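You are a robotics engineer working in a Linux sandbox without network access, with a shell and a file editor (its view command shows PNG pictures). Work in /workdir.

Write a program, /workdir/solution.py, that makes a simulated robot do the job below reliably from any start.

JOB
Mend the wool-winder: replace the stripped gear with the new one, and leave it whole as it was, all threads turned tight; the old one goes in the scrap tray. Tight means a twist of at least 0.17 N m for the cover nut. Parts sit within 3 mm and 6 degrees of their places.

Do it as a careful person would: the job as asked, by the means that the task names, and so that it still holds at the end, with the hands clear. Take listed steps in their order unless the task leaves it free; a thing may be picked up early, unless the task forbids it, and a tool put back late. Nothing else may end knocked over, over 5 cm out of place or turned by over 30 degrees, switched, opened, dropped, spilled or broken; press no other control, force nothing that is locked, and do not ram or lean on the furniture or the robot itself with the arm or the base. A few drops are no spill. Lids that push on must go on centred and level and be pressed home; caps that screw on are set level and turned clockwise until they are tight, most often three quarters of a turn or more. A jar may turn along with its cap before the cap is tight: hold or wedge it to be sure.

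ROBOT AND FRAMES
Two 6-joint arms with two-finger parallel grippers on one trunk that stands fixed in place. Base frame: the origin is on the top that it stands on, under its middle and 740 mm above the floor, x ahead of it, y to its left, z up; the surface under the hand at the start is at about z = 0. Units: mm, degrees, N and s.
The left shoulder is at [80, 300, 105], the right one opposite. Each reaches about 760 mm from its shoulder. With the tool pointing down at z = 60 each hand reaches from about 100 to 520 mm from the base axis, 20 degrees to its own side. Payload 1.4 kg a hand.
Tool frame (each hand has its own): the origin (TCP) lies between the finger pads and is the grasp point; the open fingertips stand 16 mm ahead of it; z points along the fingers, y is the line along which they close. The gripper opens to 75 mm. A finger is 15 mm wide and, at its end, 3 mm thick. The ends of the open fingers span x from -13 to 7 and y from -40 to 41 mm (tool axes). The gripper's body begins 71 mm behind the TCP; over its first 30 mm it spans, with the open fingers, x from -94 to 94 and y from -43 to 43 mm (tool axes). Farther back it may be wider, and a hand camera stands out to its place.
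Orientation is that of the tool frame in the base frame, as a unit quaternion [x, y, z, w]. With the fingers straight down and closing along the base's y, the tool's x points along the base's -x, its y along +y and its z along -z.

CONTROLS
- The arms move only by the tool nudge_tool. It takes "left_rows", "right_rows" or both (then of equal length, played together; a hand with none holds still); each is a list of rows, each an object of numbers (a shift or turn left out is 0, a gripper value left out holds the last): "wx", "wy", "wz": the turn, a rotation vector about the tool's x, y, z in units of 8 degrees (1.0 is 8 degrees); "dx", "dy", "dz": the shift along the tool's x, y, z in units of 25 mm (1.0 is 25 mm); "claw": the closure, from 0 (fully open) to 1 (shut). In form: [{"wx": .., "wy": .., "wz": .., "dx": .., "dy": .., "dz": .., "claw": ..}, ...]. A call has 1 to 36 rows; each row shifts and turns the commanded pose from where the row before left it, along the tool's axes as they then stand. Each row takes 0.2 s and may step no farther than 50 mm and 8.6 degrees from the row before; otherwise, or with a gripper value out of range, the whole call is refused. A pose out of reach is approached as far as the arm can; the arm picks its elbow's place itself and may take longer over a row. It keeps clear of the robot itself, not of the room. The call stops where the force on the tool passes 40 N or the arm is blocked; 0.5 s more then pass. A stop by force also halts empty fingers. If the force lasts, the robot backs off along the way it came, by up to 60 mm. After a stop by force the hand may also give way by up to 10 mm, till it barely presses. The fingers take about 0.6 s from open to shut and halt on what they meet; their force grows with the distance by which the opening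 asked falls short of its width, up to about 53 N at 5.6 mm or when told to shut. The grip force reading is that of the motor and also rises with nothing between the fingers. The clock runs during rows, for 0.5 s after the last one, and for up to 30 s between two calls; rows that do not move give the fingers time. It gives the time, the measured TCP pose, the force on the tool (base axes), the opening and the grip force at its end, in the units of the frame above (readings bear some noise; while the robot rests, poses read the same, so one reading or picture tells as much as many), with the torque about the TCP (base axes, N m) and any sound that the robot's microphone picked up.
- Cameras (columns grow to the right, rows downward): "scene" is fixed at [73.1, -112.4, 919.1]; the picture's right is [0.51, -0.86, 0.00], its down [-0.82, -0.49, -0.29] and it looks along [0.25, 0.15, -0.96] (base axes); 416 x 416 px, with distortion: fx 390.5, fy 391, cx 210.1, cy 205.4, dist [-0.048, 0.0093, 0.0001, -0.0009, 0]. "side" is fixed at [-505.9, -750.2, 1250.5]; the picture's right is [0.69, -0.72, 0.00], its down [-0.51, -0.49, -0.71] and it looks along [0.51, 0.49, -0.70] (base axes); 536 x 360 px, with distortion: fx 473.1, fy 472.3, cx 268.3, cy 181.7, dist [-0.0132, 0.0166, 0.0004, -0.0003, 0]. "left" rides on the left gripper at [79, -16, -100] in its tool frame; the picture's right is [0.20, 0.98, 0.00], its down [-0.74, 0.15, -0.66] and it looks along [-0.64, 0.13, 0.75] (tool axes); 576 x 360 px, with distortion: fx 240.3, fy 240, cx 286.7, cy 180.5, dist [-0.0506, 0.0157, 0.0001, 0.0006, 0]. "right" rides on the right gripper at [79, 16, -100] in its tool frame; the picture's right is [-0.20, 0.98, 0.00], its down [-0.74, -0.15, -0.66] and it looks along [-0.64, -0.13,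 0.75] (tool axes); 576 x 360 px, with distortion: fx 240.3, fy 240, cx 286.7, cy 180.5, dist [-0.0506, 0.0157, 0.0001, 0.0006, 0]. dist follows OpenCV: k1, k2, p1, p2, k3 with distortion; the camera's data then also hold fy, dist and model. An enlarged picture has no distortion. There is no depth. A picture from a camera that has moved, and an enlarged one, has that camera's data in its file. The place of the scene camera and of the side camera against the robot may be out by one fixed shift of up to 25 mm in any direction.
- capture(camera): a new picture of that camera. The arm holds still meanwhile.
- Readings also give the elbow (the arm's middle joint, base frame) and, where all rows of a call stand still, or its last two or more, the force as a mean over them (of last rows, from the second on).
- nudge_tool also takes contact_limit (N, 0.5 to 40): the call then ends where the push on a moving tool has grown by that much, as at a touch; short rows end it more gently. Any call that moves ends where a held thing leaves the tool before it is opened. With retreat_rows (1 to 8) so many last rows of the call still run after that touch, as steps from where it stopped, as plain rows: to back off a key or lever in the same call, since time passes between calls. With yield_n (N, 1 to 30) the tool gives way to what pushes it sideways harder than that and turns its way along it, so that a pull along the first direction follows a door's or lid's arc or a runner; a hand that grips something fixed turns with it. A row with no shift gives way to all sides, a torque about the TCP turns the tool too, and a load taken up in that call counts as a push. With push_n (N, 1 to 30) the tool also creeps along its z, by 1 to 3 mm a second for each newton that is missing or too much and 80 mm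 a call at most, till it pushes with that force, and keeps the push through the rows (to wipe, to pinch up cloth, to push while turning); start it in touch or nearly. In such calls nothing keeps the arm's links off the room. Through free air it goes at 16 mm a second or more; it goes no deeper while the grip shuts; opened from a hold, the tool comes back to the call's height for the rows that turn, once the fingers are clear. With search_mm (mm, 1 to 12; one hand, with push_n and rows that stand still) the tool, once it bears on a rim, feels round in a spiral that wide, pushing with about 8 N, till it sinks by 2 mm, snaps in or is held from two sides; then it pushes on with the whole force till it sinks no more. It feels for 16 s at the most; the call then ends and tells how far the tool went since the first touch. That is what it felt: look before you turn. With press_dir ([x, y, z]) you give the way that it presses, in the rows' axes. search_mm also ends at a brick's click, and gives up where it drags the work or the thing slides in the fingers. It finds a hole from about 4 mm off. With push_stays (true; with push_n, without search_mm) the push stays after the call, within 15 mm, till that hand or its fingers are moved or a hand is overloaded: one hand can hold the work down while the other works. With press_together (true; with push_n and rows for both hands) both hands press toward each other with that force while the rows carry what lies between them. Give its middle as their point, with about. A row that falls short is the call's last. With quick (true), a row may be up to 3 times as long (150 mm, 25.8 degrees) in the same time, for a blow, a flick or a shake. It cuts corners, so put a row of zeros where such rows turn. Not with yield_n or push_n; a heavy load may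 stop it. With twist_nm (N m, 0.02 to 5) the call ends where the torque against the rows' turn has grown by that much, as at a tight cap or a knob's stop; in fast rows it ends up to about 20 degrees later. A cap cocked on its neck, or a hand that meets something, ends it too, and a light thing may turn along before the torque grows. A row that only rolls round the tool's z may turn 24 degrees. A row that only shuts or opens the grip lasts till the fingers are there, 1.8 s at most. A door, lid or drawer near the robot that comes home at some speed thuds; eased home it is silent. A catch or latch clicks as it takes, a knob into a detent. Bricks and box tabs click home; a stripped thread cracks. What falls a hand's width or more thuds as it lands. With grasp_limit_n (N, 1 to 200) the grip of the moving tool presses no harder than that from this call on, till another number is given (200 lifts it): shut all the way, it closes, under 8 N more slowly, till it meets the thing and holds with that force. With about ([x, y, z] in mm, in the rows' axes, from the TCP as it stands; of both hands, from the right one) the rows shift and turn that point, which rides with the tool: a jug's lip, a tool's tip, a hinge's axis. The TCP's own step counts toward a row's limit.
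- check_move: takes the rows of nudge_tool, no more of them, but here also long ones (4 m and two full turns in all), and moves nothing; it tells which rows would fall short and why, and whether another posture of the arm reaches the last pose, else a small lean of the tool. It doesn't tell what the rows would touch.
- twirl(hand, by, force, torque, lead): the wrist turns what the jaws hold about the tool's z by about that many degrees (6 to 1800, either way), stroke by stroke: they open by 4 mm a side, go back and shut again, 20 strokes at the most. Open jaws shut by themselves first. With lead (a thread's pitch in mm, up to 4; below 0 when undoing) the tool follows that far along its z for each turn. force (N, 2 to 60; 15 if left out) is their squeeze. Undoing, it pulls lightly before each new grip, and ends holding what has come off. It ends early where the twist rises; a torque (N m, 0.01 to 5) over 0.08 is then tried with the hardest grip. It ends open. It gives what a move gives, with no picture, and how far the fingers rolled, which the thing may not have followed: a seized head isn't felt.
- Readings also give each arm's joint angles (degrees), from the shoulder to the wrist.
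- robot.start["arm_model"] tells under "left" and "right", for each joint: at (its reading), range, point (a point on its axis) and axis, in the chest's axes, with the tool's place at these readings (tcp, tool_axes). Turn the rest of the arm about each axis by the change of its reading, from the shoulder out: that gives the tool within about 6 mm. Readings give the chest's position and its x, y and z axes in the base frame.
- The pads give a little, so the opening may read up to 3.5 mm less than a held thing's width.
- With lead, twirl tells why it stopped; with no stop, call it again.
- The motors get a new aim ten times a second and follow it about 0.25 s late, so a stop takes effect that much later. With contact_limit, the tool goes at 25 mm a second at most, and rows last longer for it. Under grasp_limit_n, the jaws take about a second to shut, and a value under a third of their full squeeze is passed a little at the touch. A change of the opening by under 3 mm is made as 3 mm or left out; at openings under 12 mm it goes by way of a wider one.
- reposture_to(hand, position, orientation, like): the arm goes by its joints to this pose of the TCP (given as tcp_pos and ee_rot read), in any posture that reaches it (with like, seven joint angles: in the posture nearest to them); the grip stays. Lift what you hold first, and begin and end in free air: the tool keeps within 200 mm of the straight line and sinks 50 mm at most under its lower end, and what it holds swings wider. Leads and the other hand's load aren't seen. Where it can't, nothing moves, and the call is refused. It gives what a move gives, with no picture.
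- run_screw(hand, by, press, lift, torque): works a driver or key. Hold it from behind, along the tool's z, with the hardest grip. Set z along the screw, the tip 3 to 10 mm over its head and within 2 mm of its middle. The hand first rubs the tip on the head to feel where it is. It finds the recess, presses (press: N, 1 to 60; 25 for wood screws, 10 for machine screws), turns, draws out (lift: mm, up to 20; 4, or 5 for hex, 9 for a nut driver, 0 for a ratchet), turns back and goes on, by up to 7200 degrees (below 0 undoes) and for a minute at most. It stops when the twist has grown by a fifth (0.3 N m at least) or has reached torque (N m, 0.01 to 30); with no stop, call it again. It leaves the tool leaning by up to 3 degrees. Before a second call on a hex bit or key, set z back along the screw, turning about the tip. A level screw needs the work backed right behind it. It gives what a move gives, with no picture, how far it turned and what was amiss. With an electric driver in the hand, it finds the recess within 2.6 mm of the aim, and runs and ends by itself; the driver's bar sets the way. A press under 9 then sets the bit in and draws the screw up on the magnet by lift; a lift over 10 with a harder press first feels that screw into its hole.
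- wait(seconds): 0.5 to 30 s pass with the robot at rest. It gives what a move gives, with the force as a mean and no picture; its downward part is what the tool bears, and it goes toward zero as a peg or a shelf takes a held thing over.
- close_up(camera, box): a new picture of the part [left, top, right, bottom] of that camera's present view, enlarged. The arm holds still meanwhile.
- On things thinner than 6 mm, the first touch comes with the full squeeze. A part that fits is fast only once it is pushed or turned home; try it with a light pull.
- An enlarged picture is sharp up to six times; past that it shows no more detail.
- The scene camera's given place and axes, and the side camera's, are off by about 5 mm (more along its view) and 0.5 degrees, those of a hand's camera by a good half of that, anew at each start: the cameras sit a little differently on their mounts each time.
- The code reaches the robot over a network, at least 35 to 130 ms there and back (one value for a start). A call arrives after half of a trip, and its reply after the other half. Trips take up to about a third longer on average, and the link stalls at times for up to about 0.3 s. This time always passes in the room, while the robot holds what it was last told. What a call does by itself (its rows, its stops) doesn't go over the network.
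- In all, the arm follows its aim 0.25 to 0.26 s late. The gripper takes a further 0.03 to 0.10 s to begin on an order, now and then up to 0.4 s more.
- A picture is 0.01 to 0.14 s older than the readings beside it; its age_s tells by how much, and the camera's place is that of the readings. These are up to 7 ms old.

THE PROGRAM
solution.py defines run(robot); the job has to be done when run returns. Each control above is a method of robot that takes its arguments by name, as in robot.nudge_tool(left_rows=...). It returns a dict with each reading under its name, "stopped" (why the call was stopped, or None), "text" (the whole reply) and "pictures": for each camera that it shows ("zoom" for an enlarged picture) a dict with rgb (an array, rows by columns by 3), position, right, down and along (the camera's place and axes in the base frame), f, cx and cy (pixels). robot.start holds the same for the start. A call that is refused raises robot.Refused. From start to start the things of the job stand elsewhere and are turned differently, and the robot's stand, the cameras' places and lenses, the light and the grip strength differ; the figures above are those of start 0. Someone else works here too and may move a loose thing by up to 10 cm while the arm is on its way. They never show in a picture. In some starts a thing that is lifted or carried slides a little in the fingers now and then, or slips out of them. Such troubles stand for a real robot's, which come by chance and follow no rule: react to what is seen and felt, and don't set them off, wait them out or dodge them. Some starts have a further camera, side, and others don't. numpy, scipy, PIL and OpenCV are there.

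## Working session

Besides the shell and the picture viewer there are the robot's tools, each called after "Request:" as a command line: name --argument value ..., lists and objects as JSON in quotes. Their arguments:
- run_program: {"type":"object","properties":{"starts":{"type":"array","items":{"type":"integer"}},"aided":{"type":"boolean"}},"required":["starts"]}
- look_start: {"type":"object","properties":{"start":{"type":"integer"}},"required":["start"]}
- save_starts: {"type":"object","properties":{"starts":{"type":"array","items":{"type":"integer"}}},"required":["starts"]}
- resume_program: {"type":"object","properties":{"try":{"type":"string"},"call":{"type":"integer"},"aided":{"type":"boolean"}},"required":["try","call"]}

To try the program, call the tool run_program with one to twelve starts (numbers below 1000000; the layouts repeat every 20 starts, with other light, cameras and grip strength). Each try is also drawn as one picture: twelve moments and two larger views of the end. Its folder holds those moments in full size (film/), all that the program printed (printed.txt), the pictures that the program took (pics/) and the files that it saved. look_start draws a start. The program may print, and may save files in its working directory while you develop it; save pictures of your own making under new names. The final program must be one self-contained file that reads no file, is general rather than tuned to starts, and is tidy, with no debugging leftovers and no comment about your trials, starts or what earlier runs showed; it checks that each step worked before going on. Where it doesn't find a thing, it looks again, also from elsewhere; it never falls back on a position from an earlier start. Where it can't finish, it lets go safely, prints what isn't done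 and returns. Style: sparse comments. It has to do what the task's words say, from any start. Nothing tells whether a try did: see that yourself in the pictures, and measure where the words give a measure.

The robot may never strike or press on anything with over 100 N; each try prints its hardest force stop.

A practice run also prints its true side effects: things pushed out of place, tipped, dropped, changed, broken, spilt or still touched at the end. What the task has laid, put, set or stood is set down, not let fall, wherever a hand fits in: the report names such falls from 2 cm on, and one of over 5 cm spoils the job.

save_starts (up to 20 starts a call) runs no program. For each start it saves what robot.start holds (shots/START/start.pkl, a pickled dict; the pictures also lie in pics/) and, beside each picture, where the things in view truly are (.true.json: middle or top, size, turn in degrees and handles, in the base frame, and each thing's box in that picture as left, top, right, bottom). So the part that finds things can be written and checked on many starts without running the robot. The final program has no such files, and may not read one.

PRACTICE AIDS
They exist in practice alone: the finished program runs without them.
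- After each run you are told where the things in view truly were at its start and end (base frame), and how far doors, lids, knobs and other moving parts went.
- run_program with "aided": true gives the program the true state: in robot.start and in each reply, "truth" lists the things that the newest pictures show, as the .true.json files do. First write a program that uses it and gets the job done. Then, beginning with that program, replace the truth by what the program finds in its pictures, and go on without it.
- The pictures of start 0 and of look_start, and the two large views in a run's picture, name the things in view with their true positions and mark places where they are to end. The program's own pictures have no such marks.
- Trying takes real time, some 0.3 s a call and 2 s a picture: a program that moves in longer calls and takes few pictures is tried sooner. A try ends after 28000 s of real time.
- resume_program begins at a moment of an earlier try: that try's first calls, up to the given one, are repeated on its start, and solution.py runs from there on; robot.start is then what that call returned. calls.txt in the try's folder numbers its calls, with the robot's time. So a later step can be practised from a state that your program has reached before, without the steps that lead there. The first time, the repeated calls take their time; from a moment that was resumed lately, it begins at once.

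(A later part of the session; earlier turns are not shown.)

```bash
cd /workdir; cat src/g_bench.py | grep -Ev '^\s*(say|record|checkpoint|tell|keep_fit|keep_sheets)\('; sed -n 1,20p solution.py
```

```text
# ---------------------------------------------------------------- the bench

class Part:
    """T is its pose in the frame of its holder: the winder, an arm or, with None, the bench.

    holds: the heights and widths at which it can be gripped, the usual one first. It goes onto a peg that ends
    at the height peg, and looks the same after a turn by period. It counts as lost till it is seen to rest well.
    """

    def __init__(self, name, solids, seat=np.eye(4), holds=((0, 0),), peg=0.0, period=360):
        self.name, self.solids, self.seat, self.holds, self.width = name, solids, seat, holds, holds[0][1]
        self.peg, self.period, self.holder, self.T, self.lost, self.fast = peg, period, 'winder', seat, False, False
        self.skin, self.hulls = skin_of(solids), [planes_of(solid.points) for solid in solids]
        self.height, self.half = self.skin[:, 2].max(), np.abs(self.skin[:, :2]).max(0)
        self.long, self.look = self.half[0] > 2 * self.half[1], solids[0].look
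        self.yaws = (90, 270) if self.long else range(0, 360, 10)
        self.phases = (0, -period / 3, period / 3) if period < 360 else (0,)
        self.model = [(solid, np.eye(4)) for solid in solids]
        plain = [solid for solid in solids if solid.look == self.look]
        self.chunks, body = [chunk for solid in plain for chunk in solid.chunks], skin_of(plain)
        inner, top = (0.85 * body + 0.15 * body.mean(0))[::len(body) // 50 + 1], body[0, 2]
        self.marks = [(self.look, True, inner), (self.look, False, outline(*self.half + 6 + top / 2, top / 2, 24))]
        self.marks += [('black', True, outline(3, 12, 16, 12) + (HANDLE_X, 0, 0))] * int(self.long)
        self.reversal = frame((0, 0, top), turn((180, 0, 0)))

    def grasp(self, yaw, pitch=0, height=None):
        at = flat(HANDLE_X * self.long, 0, self.holds[0][0] if height is None else height, yaw)
        return at @ frame(R=turn((0, pitch, 0))) @ downward((0, 0, 10), 0)

    def standoff(self, grasp):
        """How far back from a grasp the fingertips are clear of the part."""
        return max(26, 24 - put(inv(grasp), self.skin)[:, 2].min())

    def settle(self):
        """Note that it is in its seat."""
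        self.T, self.lost = self.seat @ flat(0, 0, 0, yaw_of(inv(self.seat) @ self.T)), False


class Bench:
    """Where everything is, and the looks that keep it known."""

    def __init__(self, robot):
        self.robot, self.belief = robot, Belief()
        self.left, self.right = self.arms = [Arm(robot, self.belief, name) for name in ('left', 'right')]
        self.left.other, self.right.other = self.right, self.left
        self.base, self.tray = Part('base', BASE), Part('scrap tray', TRAY)
        self.cover = Part('cover', COVER, flat(np.mean(STUD_X), 0, COVER_FOOT), [(12.5, 9.5)], HUB_TOP)
        self.nuts = [Part('cover nut', NUT, flat(x, 0, NUT_FOOT), [(11, 24), (7, 24)], STUD_TOP, 36) for x in STUD_X]
        self.wheel = Part('hand wheel', WHEEL, flat(DRIVE_X, 0, 46.4), [(7.5, 53.5)], HUB_TOP)
        self.cone = Part('cone', CONE, flat(SPINDLE_X, 0, 46.4), [(38, 30)], HUB_TOP)
        self.old, self.new = (Part(name, solids, flat(IDLER_X, 0, 20, 7.5), [(17.6, 15.5), (8, 35)], PIN_TOP, 15)
                              for name, solids in (('stripped gear', OLD_GEAR), ('new gear', NEW_GEAR)))
        self.parts = [self.base, self.cover, *self.nuts, self.wheel, self.cone, self.old, self.new, self.tray]
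        self.new.holder = self.tray.holder = None
        self.board, self.leeway = flat(0, 0, -999), 0

    def pose_of(self, part):
        if part.holder is None:
            return part.T
        return (self.belief.winder() if part.holder == 'winder' else part.holder.pose()) @ part.T

    def middle_of(self, part):
        return put(self.pose_of(part), (0, 0, part.height / 2))

    def assign(self, part, holder, T=None):
        """Note the part's holder, and its pose in the base frame if that has changed."""
        T = self.pose_of(part) if T is None else T
        for arm in self.arms:
            arm.held = part if arm is holder else None if arm.held is part else arm.held
        part.holder, part.T = holder, np.eye(4)
        part.T = inv(self.pose_of(part)) @ T

    def off_seat(self, part):
        """How far a part is beside its seat and over it, and how much it leans."""
        T = inv(self.belief.winder() @ part.seat) @ self.pose_of(part)
        beside = norm(T[:2, 3]) + part.long * part.half[0] * abs(T[1, 0])
        return beside, T[2, 3], tilt_of(T)

    def seated(self, part):
        beside, over, lean = self.off_seat(part)
        return max(beside, over) < 2.8 and lean < 4

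    def on_peg(self, part):
        beside, over, lean = self.off_seat(part)
        return beside < 6 and lean < 12 and part.seat[2, 3] + over < part.peg - 0.5

    def in_tray(self, part):
        T = inv(self.tray.T) @ self.pose_of(part)
        return part.holder is None and (np.abs(put(T, part.skin)) < (50, 42.5, 30)).all()

    def on_board(self, points):
        return (np.abs(put(inv(self.board), points)[..., :2]) < (372, 142)).all(-1)

    def obstacles(self, arm, skip=(), other_hand=True):
        points = [put(self.pose_of(part), part.skin) for part in self.parts
                  if part not in skip and part.holder is not arm]
        points += [arm.other.skin()] * other_hand
        return np.vstack(points + [put(self.board, LEAFLET + (0, self.leeway, 0))])

    @staticmethod
    def clearance(points, poses, width, load=None, most=20.0):
        """How near the hand, and a part that it holds, comes to the points."""
        hulls, least = [solid.pieces[0] for solid in hand_solids(round(width))], most
        for T in poses:
            local = (points - T[:3, 3]) @ T[:3, :3]
            near = local[local[:, 2] < 16 + most]
            near = near[(np.abs(near[:, :2]) < (100 + most, 70 + most)).all(1)]
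            least = min(least, gap_to(hulls, near))
            if load:
                near = put(inv(load.T), local)
                least = min(least, gap_to(load.hulls, near[near[:, 2] > -most]))
        return least

    def screens(self, camera, parts):
        """All that may hide the parts from a camera, in that camera's frame."""
        back = inv(camera)
        found = [(solid, back @ self.pose_of(part)) for part in self.parts if part not in parts
                 for solid in part.solids]
        return found + [(solid, back @ arm.pose()) for arm in self.arms for solid in finger_solids(round(arm.width))]

    def fit_winder(self, arm, rough=False):
        """The winder's fit in the hand's camera or None, the point where it is surest, and the whole view."""
        winder = self.belief.winder()
        parts = [part for part in self.parts if part.holder == 'winder']
        solids = [(solid, part.T) for part in parts for solid in part.solids]
        centre = np.clip(put(inv(winder), arm.pose()[:3, 3]), (-110, -40, 40), (110, 40, 40))
        views = arm.look([(put(winder, (x, 0, 30)), 100) for x in (-95, -10, 85)])
        screens, fits = self.screens(arm.camera(), parts), []
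        for span in (0, 20, 130)[rough:]:
            guess = inv(arm.camera()) @ winder
            if span:
                found, _ = search(views[0], arm.camera(), MARKS['base'], 0, winder[:2, 3], (span, span),
                                  yaw_of(winder) + np.linspace(-1, 1, 13) * (6 + span / 4), 3 + span / 20)
                guess = Fit(views[:1], solids, inv(arm.camera()) @ found, [10, 10, 10, 5, 5, 5], screens, centre,
                            (16, 8, 3)).T
            fits.append(Fit(views, solids, guess, [3, 3, 3, 1, 1, 1], screens, centre, (5, 2, 1)))
            if fits[-1].match > 0.6:
                break
        fit = max(fits, key=lambda fit: fit.match + 0.03 * (fit is fits[0]))
        good = fit.count > 150 and (fit.match > 0.45 or fit.match > 0.3 and fit.match_of(fit.outline) > 0.65)
        return fit if good else None, centre, views[0]

    def sight_winder(self, arm, rough=False):
        """Bring the belief up to date from the hand's camera; False if that doesn't show the winder."""
        fit, centre, view = self.fit_winder(arm, rough)
        if fit:
            self.belief.update(arm, fit, centre)
            self.look_round(arm, view)
        return fit is not None

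    def sight(self, arm, part, sigma=(3, 3, 3, 0.7, 0.7, 5)):
        """Bring a part's pose up to date from enlarged views; False if it isn't near where it was thought."""
        T, middle = self.pose_of(part), part.height / 2
        spots = [(x, 0, 5) for x in (-80, 0, 80)] if part.long else [(0, 0, middle)]
        views = arm.look([(put(T, spot), 10 + 2 * np.hypot(part.half[1], middle)) for spot in spots], False)
        thought, screens = inv(arm.camera()) @ T, self.screens(arm.camera(), [part])
        intact = 0.72 if part is self.old else 1

        def best(offsets, sigma, reaches):
            guesses = [thought @ twist(v) @ flat(0, 0, 0, yaw) for v, yaw in product(offsets, part.phases)]
            fits = [Fit(views, part.model, guess, sigma, screens, (0, 0, middle), reaches[first:])
                    for guess, first in product(guesses, range(1 + part.long))]
            return max(fits, key=lambda fit: fit.match + 0.03 * (fit is fits[0]))

        fit = best(np.zeros((1, 6)), sigma, (4, 1.8, 0.8))
        if fit.match < 0.66 * intact:
            offsets = 4 * np.vstack([np.eye(6)[:4], -np.eye(6)[:4]])
            wide = best(offsets, np.maximum(sigma, (4, 4, 3, 3, 3, 4)), (6, 2.5, 0.8))
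            fit = wide if wide.match > fit.match + 0.1 else fit
        seen = fit.match > 0.45 * intact and fit.count > 15
        if seen:
            self.assign(part, part.holder, arm.camera() @ fit.T)
        return seen

    def marks_near(self, arm, part, view, span):
        yaws = yaw_of(part.T) + (np.linspace(-1, 1, 13) * (6 + span / 3) if part.long else np.zeros(1))
        return search(view, arm.camera(), part.marks, BOARD_TOP * self.on_board(part.T[:3, 3]), part.T[:2, 3],
                      (span, span), yaws, 4, self.screens(arm.camera(), [part]))

    def spot(self, arm, part, view, span):
        """Seek a loose part in the hand's view, that far round its last place."""
        last, (found, score) = part.T, self.marks_near(arm, part, view, span)
        guesses = [found, last] if norm((found - last)[:2, 3]) < 10 else [found]
        if part.long:
            guesses = guesses[::-1] + [found @ flat(0, 0, 0, yaw) for yaw in (-8, 8, -16, 16)]
        for guess in guesses if score > 0.21 + span / 1500 else []:
            part.T = guess
            if self.sight(arm, part, (5, 5, 5, 1, 1, 8)):
                return True
        part.T = last
        return False

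    def look_round(self, arm, view):
        """Seek anew the loose parts that the view ought to show and doesn't."""
        for part in self.parts:
            if part.holder is None and not part.lost and part is not self.tray:
                P = put(inv(arm.camera()) @ part.T, [(0, 0, part.height / 2)])
                if (P[0, 2] > 50 and view.inside(view.project(P), 25)[0]
                        and not any(hidden(solid, inv(T)[:3, 3], put(inv(T), P), 8)[0]
                                    for solid, T in self.screens(arm.camera(), [part]))
                        and self.marks_near(arm, part, view, 8)[1] < 0.2):
                    self.spot(arm, part, view, 120)

    def sheet(self, view, camera, part, point):
        """A view made ready for seeking a part's shape. Pale parts have much the colour of the table."""
        screens = self.screens(camera, [part])
        colours = colour_map(view, part.look, screens)
        if part.look in ('cream', 'white', 'metal'):
            rays = view.rays(np.indices(view.size).T.reshape(-1, 2)) @ camera[:3, :3].T
            spots = camera[:3, 3] + rays * (BOARD_TOP - camera[2, 3]) / np.minimum(rays[:, 2:], -0.01)
            colours[~self.on_board(spots).reshape(colours.shape)] = 0.3
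        return Sheet(view, camera, screens, colours, point, part.half[1] / 10)


from functools import lru_cache
from itertools import product

import cv2
import numpy as np
from scipy.spatial import ConvexHull
from scipy.spatial.transform import Rotation

inv = np.linalg.inv
norm = np.linalg.norm


# ---------------------------------------------------------------- frames

def frame(p=(0, 0, 0), R=None):
    T = np.eye(4)
    T[:3, 3] = p
    if R is not None:
        T[:3, :3] = R
    return T
```

```bash
cd /workdir; for s in 200 204 209 211; do echo == $s; grep -m1 "winder left" runs/038_start$s/dev.txt | sed 's/.*(/(/' ; grep "sight.*hand wheel" runs/038_start$s/dev.txt | cut -c1-140;  grep "winder left" runs/038_start$s/dev.txt | tail -1 | sed 's/.*(/(/'; done
```

```text
== 200
(337.3 165.5 0.0 yaw -65.3 tilt 0.0)
   sight 147 hand wheel 0.71 182 [-0.93  0.16 -0.19  0.15  0.44 -1.7 ] (315.1 208.5 71.4 yaw -67.3 tilt 2.3)
   sight 149 hand wheel 0.68 182 [-0.12  0.22 -0.22  0.22  0.18 -1.13] (244.9 344.3 25.1 yaw -68.5 tilt 0.3)
   sight 154 hand wheel 0.67 223 [-0.66  0.32  0.28  0.43  0.7   0.37] (243.9 347.4 7.2 yaw -67.2 tilt 0.5)
   sight 1003 hand wheel 0.65 232 [-2.67 -1.89  0.51 -0.03 -0.12 -0.57] (245.6 346.9 6.5 yaw -67.7 tilt 0.1)
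   sight 1006 hand wheel 0.74 247 [ 0.94 -0.29 -0.05 -0.02  0.2  -0.57] (245.7 345.9 6.5 yaw -68.3 tilt 0.1)
   sight 1012 hand wheel 0.73 215 [-0.71  0.1  -0.14 -0.45  0.06  0.35] (246.0 346.8 21.8 yaw -67.9 tilt 0.5)
   sight 1019 hand wheel 0.74 214 [ 0.07  0.14 -0.22  0.24  0.17 -0.27] (314.2 214.4 67.7 yaw -65.8 tilt 0.4)
   sight 1025 hand wheel 0.72 215 [ 0.02 -0.1   0.15 -0.22 -0.25  0.33] (313.9 214.4 59.7 yaw -65.2 tilt 0.1)
   sight 1031 hand wheel 0.73 215 [ 0.01 -0.02  0.01  0.01 -0.01 -0.14] (314.0 214.9 58.8 yaw -65.5 tilt 0.1)
   sight 1046 hand wheel 0.73 248 [ 0.   -0.19  0.33  0.06  0.06 -0.22] (314.6 215.4 46.2 yaw -65.8 tilt 0.1)
(335.9 167.7 0.0 yaw -65.6 tilt 0.0)
== 204
(315.0 79.9 0.0 yaw -67.5 tilt 0.0)
   sight 141 hand wheel 0.71 186 [ 0.42 -1.06  0.1   0.18  0.08 -1.97] (297.4 123.8 69.9 yaw -68.5 tilt 2.1)
   sight 143 hand wheel 0.69 184 [-0.43  0.34  0.19  0.14  0.01 -0.98] (231.6 257.3 25.4 yaw -69.7 tilt 0.5)
   sight 148 hand wheel 0.70 223 [-0.63 -0.38  0.07  0.38  0.3  -0.43] (232.0 260.1 6.9 yaw -68.9 tilt 0.4)
   sight 959 hand wheel 0.75 247 [-3.08 -0.81  0.95 -0.18 -0.16  0.66] (230.3 259.7 7.0 yaw -68.2 tilt 0.2)
   sight 962 hand wheel 0.77 247 [ 0.33 -0.29  0.3  -0.09  0.11 -0.49] (230.1 259.3 7.3 yaw -68.7 tilt 0.3)
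   sight 968 hand wheel 0.76 214 [-0.44  0.07  0.43 -0.08 -0.02  0.2 ] (230.5 260.0 22.6 yaw -68.5 tilt 0.4)
   sight 978 hand wheel 0.77 212 [ 0.08 -0.01 -0.24 -0.1   0.09 -0.14] (290.3 129.5 67.3 yaw -67.2 tilt 0.2)
   sight 988 hand wheel 0.76 214 [ 0.01 -0.03  0.09 -0.09 -0.18  0.25] (292.3 130.8 60.3 yaw -66.9 tilt 0.4)
   sight 998 hand wheel 0.76 214 [ 0.02  0.01 -0.01  0.04 -0.01 -0.08] (291.0 130.5 59.4 yaw -66.8 tilt 0.1)
   sight 1014 hand wheel 0.75 247 [-0.06 -0.11  0.03 -0.17  0.35 -0.19] (291.9 130.5 46.3 yaw -67.0 tilt 0.3)
(312.1 83.0 0.0 yaw -66.9 tilt 0.0)
== 209
(287.0 212.3 0.0 yaw -88.4 tilt 0.0)
   sight 143 hand wheel 0.78 213 [-0.43  0.08  0.27  0.03  0.13 -2.68] (287.3 270.9 71.1 yaw -91.9 tilt 2.5)
   sight 145 hand wheel 0.76 212 [-0.45 -0.09  0.52  0.22  0.06 -0.01] (421.7 361.4 26.7 yaw -92.0 tilt 0.4)
   sight 151 hand wheel 0.78 249 [-0.09  0.15  0.22  0.17  0.    0.2 ] (422.4 360.7 7.6 yaw -91.6 tilt 0.3)
   sight 904 hand wheel 0.75 229 [-2.26 -2.1   0.01 -0.2   0.09 -1.09] (422.6 359.0 6.0 yaw -92.7 tilt 0.2)
   sight 907 hand wheel 0.67 225 [-0.1  -0.55 -0.12 -0.09 -0.12  1.18] (422.1 359.2 5.9 yaw -91.6 tilt 0.3)
   sight 913 hand wheel 0.68 182 [-0.34  0.12  0.08  0.03 -0.13 -0.  ] (421.8 359.2 20.8 yaw -91.6 tilt 0.5)
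   sight 919 hand wheel 0.68 184 [0.04 0.02 0.05 0.09 0.03 0.05] (280.0 264.9 68.2 yaw -90.3 tilt 0.3)
   sight 928 hand wheel 0.66 185 [ 0.04 -0.01  0.03 -0.04 -0.    4.5 ] (279.5 264.8 58.6 yaw -85.6 tilt 0.1)
   sight 934 hand wheel 0.66 183 [-0.01  0.02 -0.06  0.08 -0.05  0.05] (280.0 265.6 58.8 yaw -90.8 tilt 0.2)
   sight 948 hand wheel 0.73 223 [ 0.03 -0.13  0.19 -0.71 -0.04 -0.08] (280.0 264.8 46.7 yaw -90.3 tilt 0.4)
(280.0 213.1 0.0 yaw -90.5 tilt 0.0)
== 211
(285.5 168.7 0.0 yaw -123.8 tilt 0.0)
   sight 147 hand wheel 0.74 180 [-0.44 -0.6  -0.22 -0.24  0.22 -1.94] (311.5 217.6 69.6 yaw -123.7 tilt 1.0)
   sight 149 hand wheel 0.70 179 [-0.28 -0.24  0.04  0.17 -0.16 -0.76] (309.4 407.4 17.3 yaw -124.1 tilt 0.5)
   sight 154 hand wheel 0.69 224 [-1.49 -1.43  0.12 -0.14  0.15  0.22] (312.5 407.5 0.7 yaw -123.8 tilt 0.2)
   sight 905 hand wheel 0.71 226 [-0.78  0.51  0.2   0.08 -0.02 -0.44] (314.0 406.6 0.2 yaw -124.2 tilt 0.1)
   sight 908 hand wheel 0.67 221 [-0.3  -0.49 -0.08 -0.13  0.    0.81] (313.8 407.1 0.1 yaw -123.4 tilt 0.1)
   sight 915 hand wheel 0.67 181 [-0.11 -0.04  0.25  0.01 -0.21 -0.51] (314.3 407.3 15.2 yaw -123.8 tilt 0.0)
   sight 923 hand wheel 0.72 183 [ 0.08 -0.01  0.05  0.04 -0.09  0.24] (314.8 223.7 68.2 yaw -122.5 tilt 0.1)
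   sight 930 hand wheel 0.72 183 [ 0.01  0.14 -0.01 -0.08  0.15  0.14] (316.6 223.4 59.1 yaw -122.8 tilt 0.2)
   sight 943 hand wheel 0.74 220 [ 0.   -0.16  0.88 -0.25  0.22 -0.11] (315.9 223.0 46.9 yaw -122.7 tilt 0.1)
(288.5 179.9 0.0 yaw -122.7 tilt 0.0)
```

Request:
run_program --starts '[212,213,214,215,216,217,218,219,222,229,233,244]'

```text
start 212: the program ran to its end; ended at 1433 s after 927 calls; force stops 0; side effects: none; picture: runs/039_start212/film.png
truly, at the start (base frame, mm): winder base middle [334.0, 187.0, 52.0], turned -90.0 degrees; gear cover middle [334.0, 202.0, 48.0], turned -90.0 degrees; drive gear middle [334.0, 239.0, 38.0], turned -90.0 degrees; new gear middle [186.0, -96.0, 15.0], turned -55.0 degrees; spindle gear middle [334.0, 164.0, 38.0], turned -78.0 degrees; cover nut middle [333.0, 293.0, 53.0], turned -90.0 degrees; cover nut middle [335.0, 111.0, 53.0], turned -90.0 degrees; hand wheel middle [334.0, 239.0, 65.0], turned -90.0 degrees; winding cone middle [334.0, 164.0, 84.0], turned -78.0 degrees; stripped gear middle [334.0, 194.0, 29.0], turned -82.0 degrees; scrap top [352.0, -218.0, 10.0], turned -89.0 degrees; scrap tray middle [352.0, -218.0, 17.0], turned -89.0 degrees; winder leaflet middle [572.0, 159.0, 133.0], turned -86.0 degrees; project board middle [285.0, 75.0, 3.0], turned -89.0 degrees
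truly, at the end (base frame, mm): winder base middle [334.0, 188.0, 52.0], turned -90.0 degrees; gear cover middle [334.0, 203.0, 48.0], turned -90.0 degrees; drive gear middle [334.0, 240.0, 38.0], turned -90.0 degrees; new gear middle [334.0, 196.0, 29.0], turned 113.0 degrees; spindle gear middle [334.0, 165.0, 38.0], turned -78.0 degrees; cover nut middle [335.0, 294.0, 53.0], turned 55.0 degrees; cover nut middle [334.0, 112.0, 53.0], turned -76.0 degrees; hand wheel middle [334.0, 240.0, 65.0], turned -88.0 degrees; winding cone middle [334.0, 165.0, 84.0], turned -79.0 degrees; stripped gear middle [352.0, -219.0, 19.0], turned 121.0 degrees; scrap top [352.0, -218.0, 10.0], turned -89.0 degrees; scrap tray middle [352.0, -218.0, 17.0], turned -89.0 degrees; project board middle [285.0, 76.0, 3.0], turned -89.0 degrees

start 213: the program ran to its end; ended at 1436 s after 961 calls; force stops 0; side effects: none; picture: runs/039_start213/film.png
truly, at the start (base frame, mm): winder base middle [221.0, 203.0, 52.0], turned -92.0 degrees; gear cover middle [221.0, 218.0, 48.0], turned -92.0 degrees; drive gear middle [222.0, 255.0, 38.0], turned -92.0 degrees; new gear middle [198.0, 12.0, 15.0], turned 102.0 degrees; cover nut middle [224.0, 309.0, 53.0], turned -92.0 degrees; cover nut middle [218.0, 127.0, 53.0], turned -92.0 degrees; hand wheel middle [222.0, 255.0, 65.0], turned -92.0 degrees; winding cone middle [220.0, 180.0, 84.0], turned -81.0 degrees; scrap top [373.0, -257.0, 10.0], turned -86.0 degrees; scrap tray middle [373.0, -257.0, 17.0], turned -86.0 degrees; winder leaflet middle [580.0, 80.0, 133.0], turned -90.0 degrees; project board middle [291.0, 33.0, 3.0], turned -86.0 degrees
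truly, at the end (base frame, mm): winder base middle [220.0, 204.0, 52.0], turned -92.0 degrees; gear cover middle [220.0, 219.0, 48.0], turned -92.0 degrees; drive gear middle [222.0, 257.0, 38.0], turned -93.0 degrees; new gear middle [220.0, 212.0, 29.0], turned -114.0 degrees; cover nut middle [224.0, 310.0, 53.0], turned 107.0 degrees; cover nut middle [217.0, 128.0, 53.0], turned -80.0 degrees; hand wheel middle [222.0, 257.0, 65.0], turned -89.0 degrees; winding cone middle [219.0, 182.0, 84.0], turned -81.0 degrees; stripped gear middle [373.0, -260.0, 19.0], turned 45.0 degrees; scrap top [373.0, -257.0, 10.0], turned -86.0 degrees; scrap tray middle [373.0, -257.0, 17.0], turned -86.0 degrees

start 214: the program ran to its end; ended at 1497 s after 1043 calls; force stops 0; side effects: none; picture: runs/039_start214/film.png
truly, at the start (base frame, mm): winder base middle [290.0, 43.0, 52.0], turned -130.0 degrees; gear cover middle [300.0, 54.0, 48.0], turned -130.0 degrees; drive gear middle [323.0, 83.0, 38.0], turned -130.0 degrees; new gear middle [193.0, -165.0, 15.0], turned -178.0 degrees; spindle gear middle [275.0, 25.0, 38.0], turned -118.0 degrees; cover nut middle [357.0, 124.0, 53.0], turned -130.0 degrees; cover nut middle [242.0, -16.0, 53.0], turned -130.0 degrees; hand wheel middle [323.0, 83.0, 65.0], turned -130.0 degrees; winding cone middle [275.0, 25.0, 84.0], turned -118.0 degrees; stripped gear middle [294.0, 48.0, 29.0], turned -122.0 degrees; scrap top [223.0, -379.0, 10.0], turned -73.0 degrees; scrap tray middle [223.0, -379.0, 17.0], turned -73.0 degrees; project board middle [298.0, -92.0, 3.0], turned -90.0 degrees; winder leaflet middle [566.0, -44.0, 133.0], turned -90.0 degrees
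truly, at the end (base frame, mm): winder base middle [290.0, 42.0, 52.0], turned -130.0 degrees; gear cover middle [300.0, 53.0, 48.0], turned -130.0 degrees; drive gear middle [324.0, 81.0, 38.0], turned -130.0 degrees; new gear middle [295.0, 47.0, 29.0], turned 42.0 degrees; spindle gear middle [276.0, 24.0, 38.0], turned -118.0 degrees; cover nut middle [359.0, 123.0, 53.0], turned 48.0 degrees; cover nut middle [241.0, -16.0, 53.0], turned -65.0 degrees; hand wheel middle [324.0, 81.0, 65.0], turned -128.0 degrees; winding cone middle [276.0, 24.0, 84.0], turned -119.0 degrees; stripped gear middle [218.0, -376.0, 19.0], turned -77.0 degrees; scrap top [223.0, -379.0, 10.0], turned -73.0 degrees; scrap tray middle [223.0, -379.0, 17.0], turned -73.0 degrees; project board middle [297.0, -92.0, 3.0], turned -90.0 degrees
Setback: the scrap tray is not where it was
Setback: the scrap tray is not where it was

start 215: the program ran to its end; ended at 1706 s after 1184 calls; force stops 0; side effects: none; picture: runs/039_start215/film.png
truly, at the start (base frame, mm): winder base middle [224.0, 164.0, 52.0], turned -79.0 degrees; gear cover middle [221.0, 179.0, 48.0], turned -79.0 degrees; drive gear middle [214.0, 215.0, 38.0], turned -79.0 degrees; new gear middle [228.0, -285.0, 15.0], turned -98.0 degrees; spindle gear middle [228.0, 141.0, 38.0], turned -68.0 degrees; cover nut middle [204.0, 268.0, 53.0], turned -79.0 degrees; cover nut middle [238.0, 89.0, 53.0], turned -79.0 degrees; hand wheel middle [214.0, 215.0, 65.0], turned -79.0 degrees; winding cone middle [228.0, 141.0, 84.0], turned -68.0 degrees; stripped gear middle [223.0, 171.0, 29.0], turned -72.0 degrees; scrap top [371.0, -324.0, 10.0], turned -87.0 degrees; scrap tray middle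 [371.0, -324.0, 17.0], turned -87.0 degrees; winder leaflet middle [576.0, -132.0, 133.0], turned -87.0 degrees; project board middle [296.0, -32.0, 3.0], turned -87.0 degrees
truly, at the end (base frame, mm): winder base middle [222.0, 163.0, 52.0], turned -79.0 degrees; gear cover middle [218.0, 178.0, 48.0], turned -79.0 degrees; drive gear middle [212.0, 215.0, 38.0], turned -79.0 degrees; new gear middle [220.0, 170.0, 29.0], turned -27.0 degrees; spindle gear middle [226.0, 141.0, 38.0], turned -69.0 degrees; cover nut middle [202.0, 268.0, 53.0], turned -14.0 degrees; cover nut middle [236.0, 89.0, 53.0], turned -70.0 degrees; hand wheel middle [212.0, 215.0, 65.0], turned -76.0 degrees; winding cone middle [226.0, 141.0, 84.0], turned -67.0 degrees; stripped gear middle [374.0, -327.0, 19.0], turned -75.0 degrees; scrap top [371.0, -324.0, 10.0], turned -87.0 degrees; scrap tray middle [371.0, -324.0, 17.0], turned -87.0 degrees

start 216: the program ran to its end; ended at 266 s after 202 calls; force stops 0; side effects: none; picture: runs/039_start216/film.png
truly, at the start (base frame, mm): winder base middle [320.0, 130.0, 52.0], turned -67.0 degrees; gear cover middle [314.0, 144.0, 48.0], turned -67.0 degrees; drive gear middle [299.0, 178.0, 38.0], turned -67.0 degrees; new gear middle [211.0, -48.0, 15.0], turned -113.0 degrees; cover nut middle [278.0, 227.0, 53.0], turned -67.0 degrees; cover nut middle [350.0, 60.0, 53.0], turned -67.0 degrees; hand wheel middle [299.0, 178.0, 65.0], turned -67.0 degrees; winding cone middle [329.0, 109.0, 84.0], turned -55.0 degrees; stripped gear middle [317.0, 136.0, 29.0], turned -59.0 degrees; scrap top [247.0, -243.0, 10.0], turned 85.0 degrees; scrap tray middle [247.0, -243.0, 17.0], turned 85.0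 degrees; winder leaflet middle [580.0, 80.0, 133.0], turned -90.0 degrees; project board middle [298.0, 46.0, 3.0], turned -85.0 degrees
truly, at the end (base frame, mm): winder base middle [320.0, 130.0, 52.0], turned -67.0 degrees; gear cover middle [314.0, 144.0, 48.0], turned -67.0 degrees; drive gear middle [299.0, 178.0, 38.0], turned -67.0 degrees; new gear middle [211.0, -48.0, 15.0], turned -113.0 degrees; cover nut middle [278.0, 227.0, 53.0], turned -67.0 degrees; cover nut middle [350.0, 60.0, 53.0], turned -67.0 degrees; hand wheel middle [299.0, 178.0, 65.0], turned -67.0 degrees; winding cone middle [329.0, 109.0, 84.0], turned -55.0 degrees; stripped gear middle [317.0, 136.0, 29.0], turned -59.0 degrees; scrap top [247.0, -243.0, 10.0], turned 85.0 degrees; scrap tray middle [247.0, -243.0, 17.0], turned 85.0 degrees
Setback: the winder is not to be seen
Setback: the winder is not to be seen
Setback: the winder is not to be seen
Setback: the winder is not to be seen
Setback: the winder is not to be seen
Setback: the winder is not to be seen
Setback: the winder is not to be seen
Setback: the winder is not to be seen
Not done: find the things; take the cone off; take the hand wheel off; undo a cover nut; undo a cover nut; take the cover off; take the stripped gear out; put it in the scrap tray; fit the new gear; put the cover on; screw a cover nut tight; screw a cover nut tight; press the hand wheel on; press the cone on

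start 217: the program ran to its end; ended at 1457 s after 987 calls; force stops 0; side effects: none; picture: runs/039_start217/film.png
truly, at the start (base frame, mm): winder base middle [278.0, 106.0, 52.0], turned -102.0 degrees; gear cover middle [281.0, 121.0, 48.0], turned -102.0 degrees; drive gear middle [288.0, 157.0, 38.0], turned -102.0 degrees; new gear middle [168.0, 32.0, 15.0], turned 48.0 degrees; spindle gear middle [273.0, 84.0, 38.0], turned -90.0 degrees; cover nut middle [299.0, 210.0, 53.0], turned -102.0 degrees; cover nut middle [263.0, 32.0, 53.0], turned -102.0 degrees; hand wheel middle [288.0, 157.0, 65.0], turned -102.0 degrees; winding cone middle [273.0, 84.0, 84.0], turned -90.0 degrees; stripped gear middle [279.0, 113.0, 29.0], turned -94.0 degrees; scrap top [310.0, -340.0, 10.0], turned -13.0 degrees; scrap tray middle [310.0, -340.0, 17.0], turned -13.0 degrees; project board middle [306.0, -85.0, 3.0], turned -89.0 degrees; winder leaflet middle [566.0, -61.0, 133.0], turned -90.0 degrees; project board middle [520.0, -70.0, -207.0], turned -90.0 degrees
truly, at the end (base frame, mm): winder base middle [280.0, 106.0, 52.0], turned -102.0 degrees; gear cover middle [283.0, 121.0, 48.0], turned -102.0 degrees; drive gear middle [291.0, 157.0, 38.0], turned -102.0 degrees; new gear middle [281.0, 113.0, 29.0], turned -170.0 degrees; spindle gear middle [275.0, 84.0, 38.0], turned -90.0 degrees; cover nut middle [302.0, 210.0, 53.0], turned 97.0 degrees; cover nut middle [264.0, 32.0, 53.0], turned -131.0 degrees; hand wheel middle [291.0, 157.0, 65.0], turned -100.0 degrees; winding cone middle [275.0, 84.0, 84.0], turned -91.0 degrees; stripped gear middle [313.0, -342.0, 19.0], turned 46.0 degrees; scrap top [310.0,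 -340.0, 10.0], turned -13.0 degrees; scrap tray middle [310.0, -340.0, 17.0], turned -13.0 degrees; project board middle [306.0, -84.0, 3.0], turned -89.0 degrees

start 218: the program ran to its end; ended at 1364 s after 914 calls; force stops 0; side effects: none; picture: runs/039_start218/film.png
truly, at the start (base frame, mm): winder base middle [323.0, 163.0, 52.0], turned -117.0 degrees; gear cover middle [330.0, 176.0, 48.0], turned -117.0 degrees; drive gear middle [347.0, 210.0, 38.0], turned -117.0 degrees; new gear middle [196.0, -53.0, 15.0], turned 147.0 degrees; cover nut middle [371.0, 258.0, 53.0], turned -117.0 degrees; cover nut middle [289.0, 95.0, 53.0], turned -117.0 degrees; hand wheel middle [347.0, 210.0, 65.0], turned -117.0 degrees; winding cone middle [313.0, 143.0, 84.0], turned -105.0 degrees; scrap top [225.0, -170.0, 10.0], turned -102.0 degrees; project board middle [302.0, 124.0, 3.0], turned -87.0 degrees; scrap tray middle [225.0, -170.0, 17.0], turned -102.0 degrees; winder leaflet middle [578.0, 115.0, 133.0], turned -90.0 degrees
truly, at the end (base frame, mm): winder base middle [325.0, 164.0, 52.0], turned -117.0 degrees; gear cover middle [331.0, 177.0, 48.0], turned -117.0 degrees; drive gear middle [348.0, 210.0, 38.0], turned -117.0 degrees; new gear middle [328.0, 170.0, 29.0], turned -94.0 degrees; cover nut middle [372.0, 259.0, 53.0], turned 79.0 degrees; cover nut middle [291.0, 96.0, 53.0], turned -104.0 degrees; hand wheel middle [348.0, 210.0, 65.0], turned -119.0 degrees; winding cone middle [314.0, 144.0, 84.0], turned -106.0 degrees; stripped gear middle [227.0, -170.0, 19.0], turned 31.0 degrees; scrap top [225.0, -170.0, 10.0], turned -102.0 degrees; scrap tray middle [225.0, -170.0, 17.0], turned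 -102.0 degrees; project board middle [302.0, 124.0, 3.0], turned -87.0 degrees
Setback: the stripped gear is not where it was

start 219: the program ran to its end; ended at 1512 s after 1005 calls; force stops 0; side effects: none; picture: runs/039_start219/film.png
truly, at the start (base frame, mm): winder base middle [332.0, 29.0, 52.0], turned -93.0 degrees; gear cover middle [333.0, 44.0, 48.0], turned -93.0 degrees; drive gear middle [335.0, 80.0, 38.0], turned -93.0 degrees; new gear middle [320.0, -195.0, 15.0], turned -105.0 degrees; spindle gear middle [330.0, 6.0, 38.0], turned -82.0 degrees; cover nut middle [338.0, 134.0, 53.0], turned -93.0 degrees; cover nut middle [327.0, -47.0, 53.0], turned -93.0 degrees; hand wheel middle [335.0, 80.0, 65.0], turned -93.0 degrees; winding cone middle [330.0, 6.0, 84.0], turned -82.0 degrees; stripped gear middle [332.0, 36.0, 29.0], turned -86.0 degrees; scrap top [173.0, 7.0, 10.0], turned 86.0 degrees; winder leaflet middle [583.0, 106.0, 133.0], turned -89.0 degrees; project board middle [316.0, 55.0, 3.0], turned -89.0 degrees; scrap tray middle [172.0, 7.0, 17.0], turned 86.0 degrees
truly, at the end (base frame, mm): winder base middle [334.0, 28.0, 52.0], turned -93.0 degrees; gear cover middle [336.0, 43.0, 48.0], turned -93.0 degrees; drive gear middle [338.0, 81.0, 38.0], turned -93.0 degrees; new gear middle [335.0, 35.0, 29.0], turned -116.0 degrees; spindle gear middle [333.0, 5.0, 38.0], turned -83.0 degrees; cover nut middle [341.0, 134.0, 53.0], turned 99.0 degrees; cover nut middle [330.0, -47.0, 53.0], turned -77.0 degrees; hand wheel middle [338.0, 81.0, 65.0], turned -91.0 degrees; winding cone middle [333.0, 5.0, 84.0], turned -82.0 degrees; stripped gear middle [173.0, 8.0, 18.0], turned 30.0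 degrees; scrap top [173.0, 7.0, 10.0], turned 86.0 degrees

start 222: the program ran to its end; ended at 1527 s after 1151 calls; force stops 0; side effects: none; picture: runs/039_start222/film.png
truly, at the start (base frame, mm): winder base middle [298.0, 108.0, 52.0], turned -100.0 degrees; gear cover middle [301.0, 122.0, 48.0], turned -100.0 degrees; drive gear middle [307.0, 159.0, 38.0], turned -100.0 degrees; new gear middle [248.0, -284.0, 15.0], turned 46.0 degrees; cover nut middle [317.0, 212.0, 53.0], turned -100.0 degrees; cover nut middle [285.0, 33.0, 53.0], turned -100.0 degrees; hand wheel middle [307.0, 159.0, 65.0], turned -100.0 degrees; winding cone middle [294.0, 85.0, 84.0], turned -89.0 degrees; stripped gear middle [299.0, 115.0, 29.0], turned -93.0 degrees; scrap top [196.0, -122.0, 10.0], turned 112.0 degrees; winder leaflet middle [583.0, -78.0, 133.0], turned -89.0 degrees; scrap tray middle [196.0, -122.0, 17.0], turned 112.0 degrees; project board middle [317.0, -46.0, 3.0], turned -91.0 degrees
truly, at the end (base frame, mm): winder base middle [297.0, 108.0, 52.0], turned -101.0 degrees; gear cover middle [299.0, 123.0, 48.0], turned -101.0 degrees; drive gear middle [306.0, 160.0, 38.0], turned -101.0 degrees; new gear middle [298.0, 115.0, 29.0], turned -153.0 degrees; cover nut middle [317.0, 212.0, 53.0], turned 111.0 degrees; cover nut middle [282.0, 34.0, 53.0], turned -159.0 degrees; hand wheel middle [306.0, 160.0, 65.0], turned -98.0 degrees; winding cone middle [292.0, 86.0, 84.0], turned -89.0 degrees; stripped gear middle [195.0, -122.0, 19.0], turned 120.0 degrees; scrap top [196.0, -122.0, 10.0], turned 112.0 degrees; scrap tray middle [196.0, -122.0, 17.0], turned 112.0 degrees
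Setback: the winder is not to be seen
Setback: the cover nut is not where it was

start 229: the program ran to its end; ended at 1420 s after 995 calls; force stops 0; side effects: none; picture: runs/039_start229/film.png
truly, at the start (base frame, mm): winder base middle [281.0, 212.0, 52.0], turned -89.0 degrees; gear cover middle [281.0, 227.0, 48.0], turned -89.0 degrees; drive gear middle [280.0, 264.0, 38.0], turned -89.0 degrees; new gear middle [264.0, -209.0, 15.0], turned -101.0 degrees; cover nut middle [279.0, 318.0, 53.0], turned -89.0 degrees; cover nut middle [282.0, 136.0, 53.0], turned -89.0 degrees; hand wheel middle [280.0, 264.0, 65.0], turned -89.0 degrees; winding cone middle [281.0, 189.0, 84.0], turned -78.0 degrees; scrap top [166.0, -118.0, 10.0], turned -113.0 degrees; winder leaflet middle [580.0, 130.0, 133.0], turned -90.0 degrees; project board middle [313.0, 38.0, 3.0], turned -92.0 degrees; scrap tray middle [166.0, -118.0, 17.0], turned -113.0 degrees
truly, at the end (base frame, mm): winder base middle [281.0, 213.0, 52.0], turned -89.0 degrees; gear cover middle [281.0, 228.0, 48.0], turned -89.0 degrees; drive gear middle [280.0, 265.0, 38.0], turned -89.0 degrees; new gear middle [280.0, 220.0, 29.0], turned 144.0 degrees; cover nut middle [279.0, 319.0, 53.0], turned 106.0 degrees; cover nut middle [282.0, 137.0, 53.0], turned -81.0 degrees; hand wheel middle [280.0, 265.0, 65.0], turned -86.0 degrees; winding cone middle [281.0, 190.0, 84.0], turned -77.0 degrees; stripped gear middle [166.0, -117.0, 18.0], turned 135.0 degrees; scrap top [166.0, -118.0, 10.0], turned -113.0 degrees; scrap tray middle [166.0, -118.0, 17.0], turned -113.0 degrees

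start 233: the program ran to its end; ended at 1495 s after 966 calls; force stops 0; side effects: none; picture: runs/039_start233/film.png
truly, at the start (base frame, mm): winder base middle [221.0, 203.0, 52.0], turned -92.0 degrees; gear cover middle [221.0, 218.0, 48.0], turned -92.0 degrees; drive gear middle [222.0, 255.0, 38.0], turned -92.0 degrees; new gear middle [198.0, 12.0, 15.0], turned 102.0 degrees; spindle gear middle [220.0, 180.0, 38.0], turned -81.0 degrees; cover nut middle [224.0, 309.0, 53.0], turned -92.0 degrees; cover nut middle [218.0, 127.0, 53.0], turned -92.0 degrees; hand wheel middle [222.0, 255.0, 65.0], turned -92.0 degrees; winding cone middle [220.0, 180.0, 84.0], turned -81.0 degrees; stripped gear middle [221.0, 210.0, 29.0], turned -85.0 degrees; scrap top [373.0, -257.0, 10.0], turned -86.0 degrees; scrap tray middle [373.0, -257.0, 17.0], turned -86.0 degrees; winder leaflet middle [580.0, 80.0, 133.0], turned -90.0 degrees; project board middle [291.0, 33.0, 3.0], turned -86.0 degrees
truly, at the end (base frame, mm): winder base middle [219.0, 205.0, 52.0], turned -92.0 degrees; gear cover middle [219.0, 220.0, 48.0], turned -92.0 degrees; drive gear middle [220.0, 257.0, 38.0], turned -92.0 degrees; new gear middle [219.0, 212.0, 29.0], turned -114.0 degrees; spindle gear middle [218.0, 181.0, 38.0], turned -78.0 degrees; cover nut middle [222.0, 311.0, 53.0], turned 107.0 degrees; cover nut middle [216.0, 129.0, 53.0], turned -57.0 degrees; hand wheel middle [220.0, 257.0, 65.0], turned -89.0 degrees; winding cone middle [218.0, 181.0, 84.0], turned -81.0 degrees; stripped gear middle [375.0, -259.0, 19.0], turned 46.0 degrees; scrap top [373.0, -257.0, 10.0], turned -86.0 degrees; scrap tray middle [373.0, -257.0, 17.0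], turned -86.0 degrees

start 244: the program ran to its end; ended at 1560 s after 1051 calls; force stops 0; side effects: none; picture: runs/039_start244/film.png
truly, at the start (base frame, mm): winder base middle [304.0, 77.0, 52.0], turned -68.0 degrees; gear cover middle [299.0, 90.0, 48.0], turned -68.0 degrees; drive gear middle [285.0, 125.0, 38.0], turned -68.0 degrees; new gear middle [259.0, -200.0, 15.0], turned 26.0 degrees; cover nut middle [265.0, 175.0, 53.0], turned -68.0 degrees; cover nut middle [333.0, 6.0, 53.0], turned -68.0 degrees; hand wheel middle [285.0, 125.0, 65.0], turned -68.0 degrees; winding cone middle [313.0, 55.0, 84.0], turned -57.0 degrees; stripped gear middle [302.0, 83.0, 29.0], turned -61.0 degrees; scrap top [162.0, -187.0, 10.0], turned 79.0 degrees; scrap tray middle [161.0, -187.0, 17.0], turned 79.0 degrees; project board middle [297.0, 61.0, 3.0], turned -88.0 degrees; winder leaflet middle [579.0, 48.0, 133.0], turned -91.0 degrees
truly, at the end (base frame, mm): winder base middle [305.0, 78.0, 52.0], turned -69.0 degrees; gear cover middle [300.0, 92.0, 48.0], turned -69.0 degrees; drive gear middle [286.0, 127.0, 38.0], turned -69.0 degrees; cover nut middle [267.0, 177.0, 53.0], turned 159.0 degrees; cover nut middle [332.0, 7.0, 53.0], turned 18.0 degrees; hand wheel middle [286.0, 127.0, 65.0], turned -66.0 degrees; winding cone middle [313.0, 56.0, 84.0], turned -56.0 degrees; stripped gear middle [161.0, -187.0, 19.0], turned -76.0 degrees; scrap top [162.0, -187.0, 10.0], turned 79.0 degrees; scrap tray middle [161.0, -187.0, 17.0], turned 79.0 degrees
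```

```bash
cd /workdir; ls runs/039_start216 runs/039_start216/pics | head -60; head -40 runs/039_start216/calls.txt | cut -c1-140; cat mont.py
```

```text
runs/039_start216:
calls.txt
film
film.png
pics
printed.txt
solution.py

runs/039_start216/pics:
000_left.json
000_left.png
000_right.json
000_right.png
000_scene.json
000_scene.png
000_side.json
000_side.png
006_scene.json
006_scene.png
010_scene.json
010_scene.png
012_left.json
012_left.png
013_zoom.json
013_zoom.png
014_zoom.json
014_zoom.png
017_right.json
017_right.png
018_zoom.json
018_zoom.png
019_zoom.json
019_zoom.png
023_left.json
023_left.png
024_zoom.json
024_zoom.png
025_zoom.json
025_zoom.png
035_scene.json
035_scene.png
039_scene.json
039_scene.png
041_left.json
041_left.png
042_zoom.json
042_zoom.png
043_zoom.json
043_zoom.png
046_right.json
046_right.png
047_zoom.json
047_zoom.png
048_zoom.json
048_zoom.png
052_left.json
052_left.png
053_zoom.json
053_zoom.png
054_zoom.json
1 1.0 s nudge_tool
2 1.8 s nudge_tool
3 4.9 s nudge_tool
4 7.9 s nudge_tool
5 8.0 s capture
6 12.6 s nudge_tool
7 16.3 s nudge_tool
8 16.4 s capture
9 20.4 s nudge_tool
10 20.6 s capture
11 20.7 s close_up
12 20.8 s close_up
13 23.9 s nudge_tool
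14 24.0 s capture
15 24.1 s close_up
16 24.2 s close_up
17 27.0 s nudge_tool
18 30.2 s nudge_tool
19 30.4 s capture
20 30.5 s close_up
21 30.6 s close_up
22 33.1 s nudge_tool
23 34.1 s nudge_tool
24 34.9 s nudge_tool
25 35.9 s nudge_tool
26 36.7 s nudge_tool
27 37.5 s nudge_tool
28 39.5 s nudge_tool
29 40.6 s nudge_tool
30 40.7 s capture
31 45.1 s nudge_tool
32 48.8 s nudge_tool
33 48.9 s capture
34 52.8 s nudge_tool
35 52.9 s capture
36 53.0 s close_up
37 53.1 s close_up
38 56.2 s nudge_tool
39 56.3 s capture
40 56.4 s close_up
import sys
from PIL import Image
def mont(files, out, cols=3, scale=1.0):
    ims=[Image.open(f).convert('RGB') if isinstance(f,str) else Image.fromarray(f) for f in files]
    ims=[i.resize((int(i.width*scale),int(i.height*scale)),Image.LANCZOS) for i in ims]
    w=max(i.width for i in ims);h=max(i.height for i in ims)
    rows=(len(ims)+cols-1)//cols
    W=Image.new('RGB',(w*cols,h*rows))
    for k,i in enumerate(ims): W.paste(i,(w*(k%cols),h*(k//cols)))
    W.save(out)
if __name__=='__main__':
    mont(sys.argv[4:],sys.argv[1],int(sys.argv[2]),float(sys.argv[3]))
```

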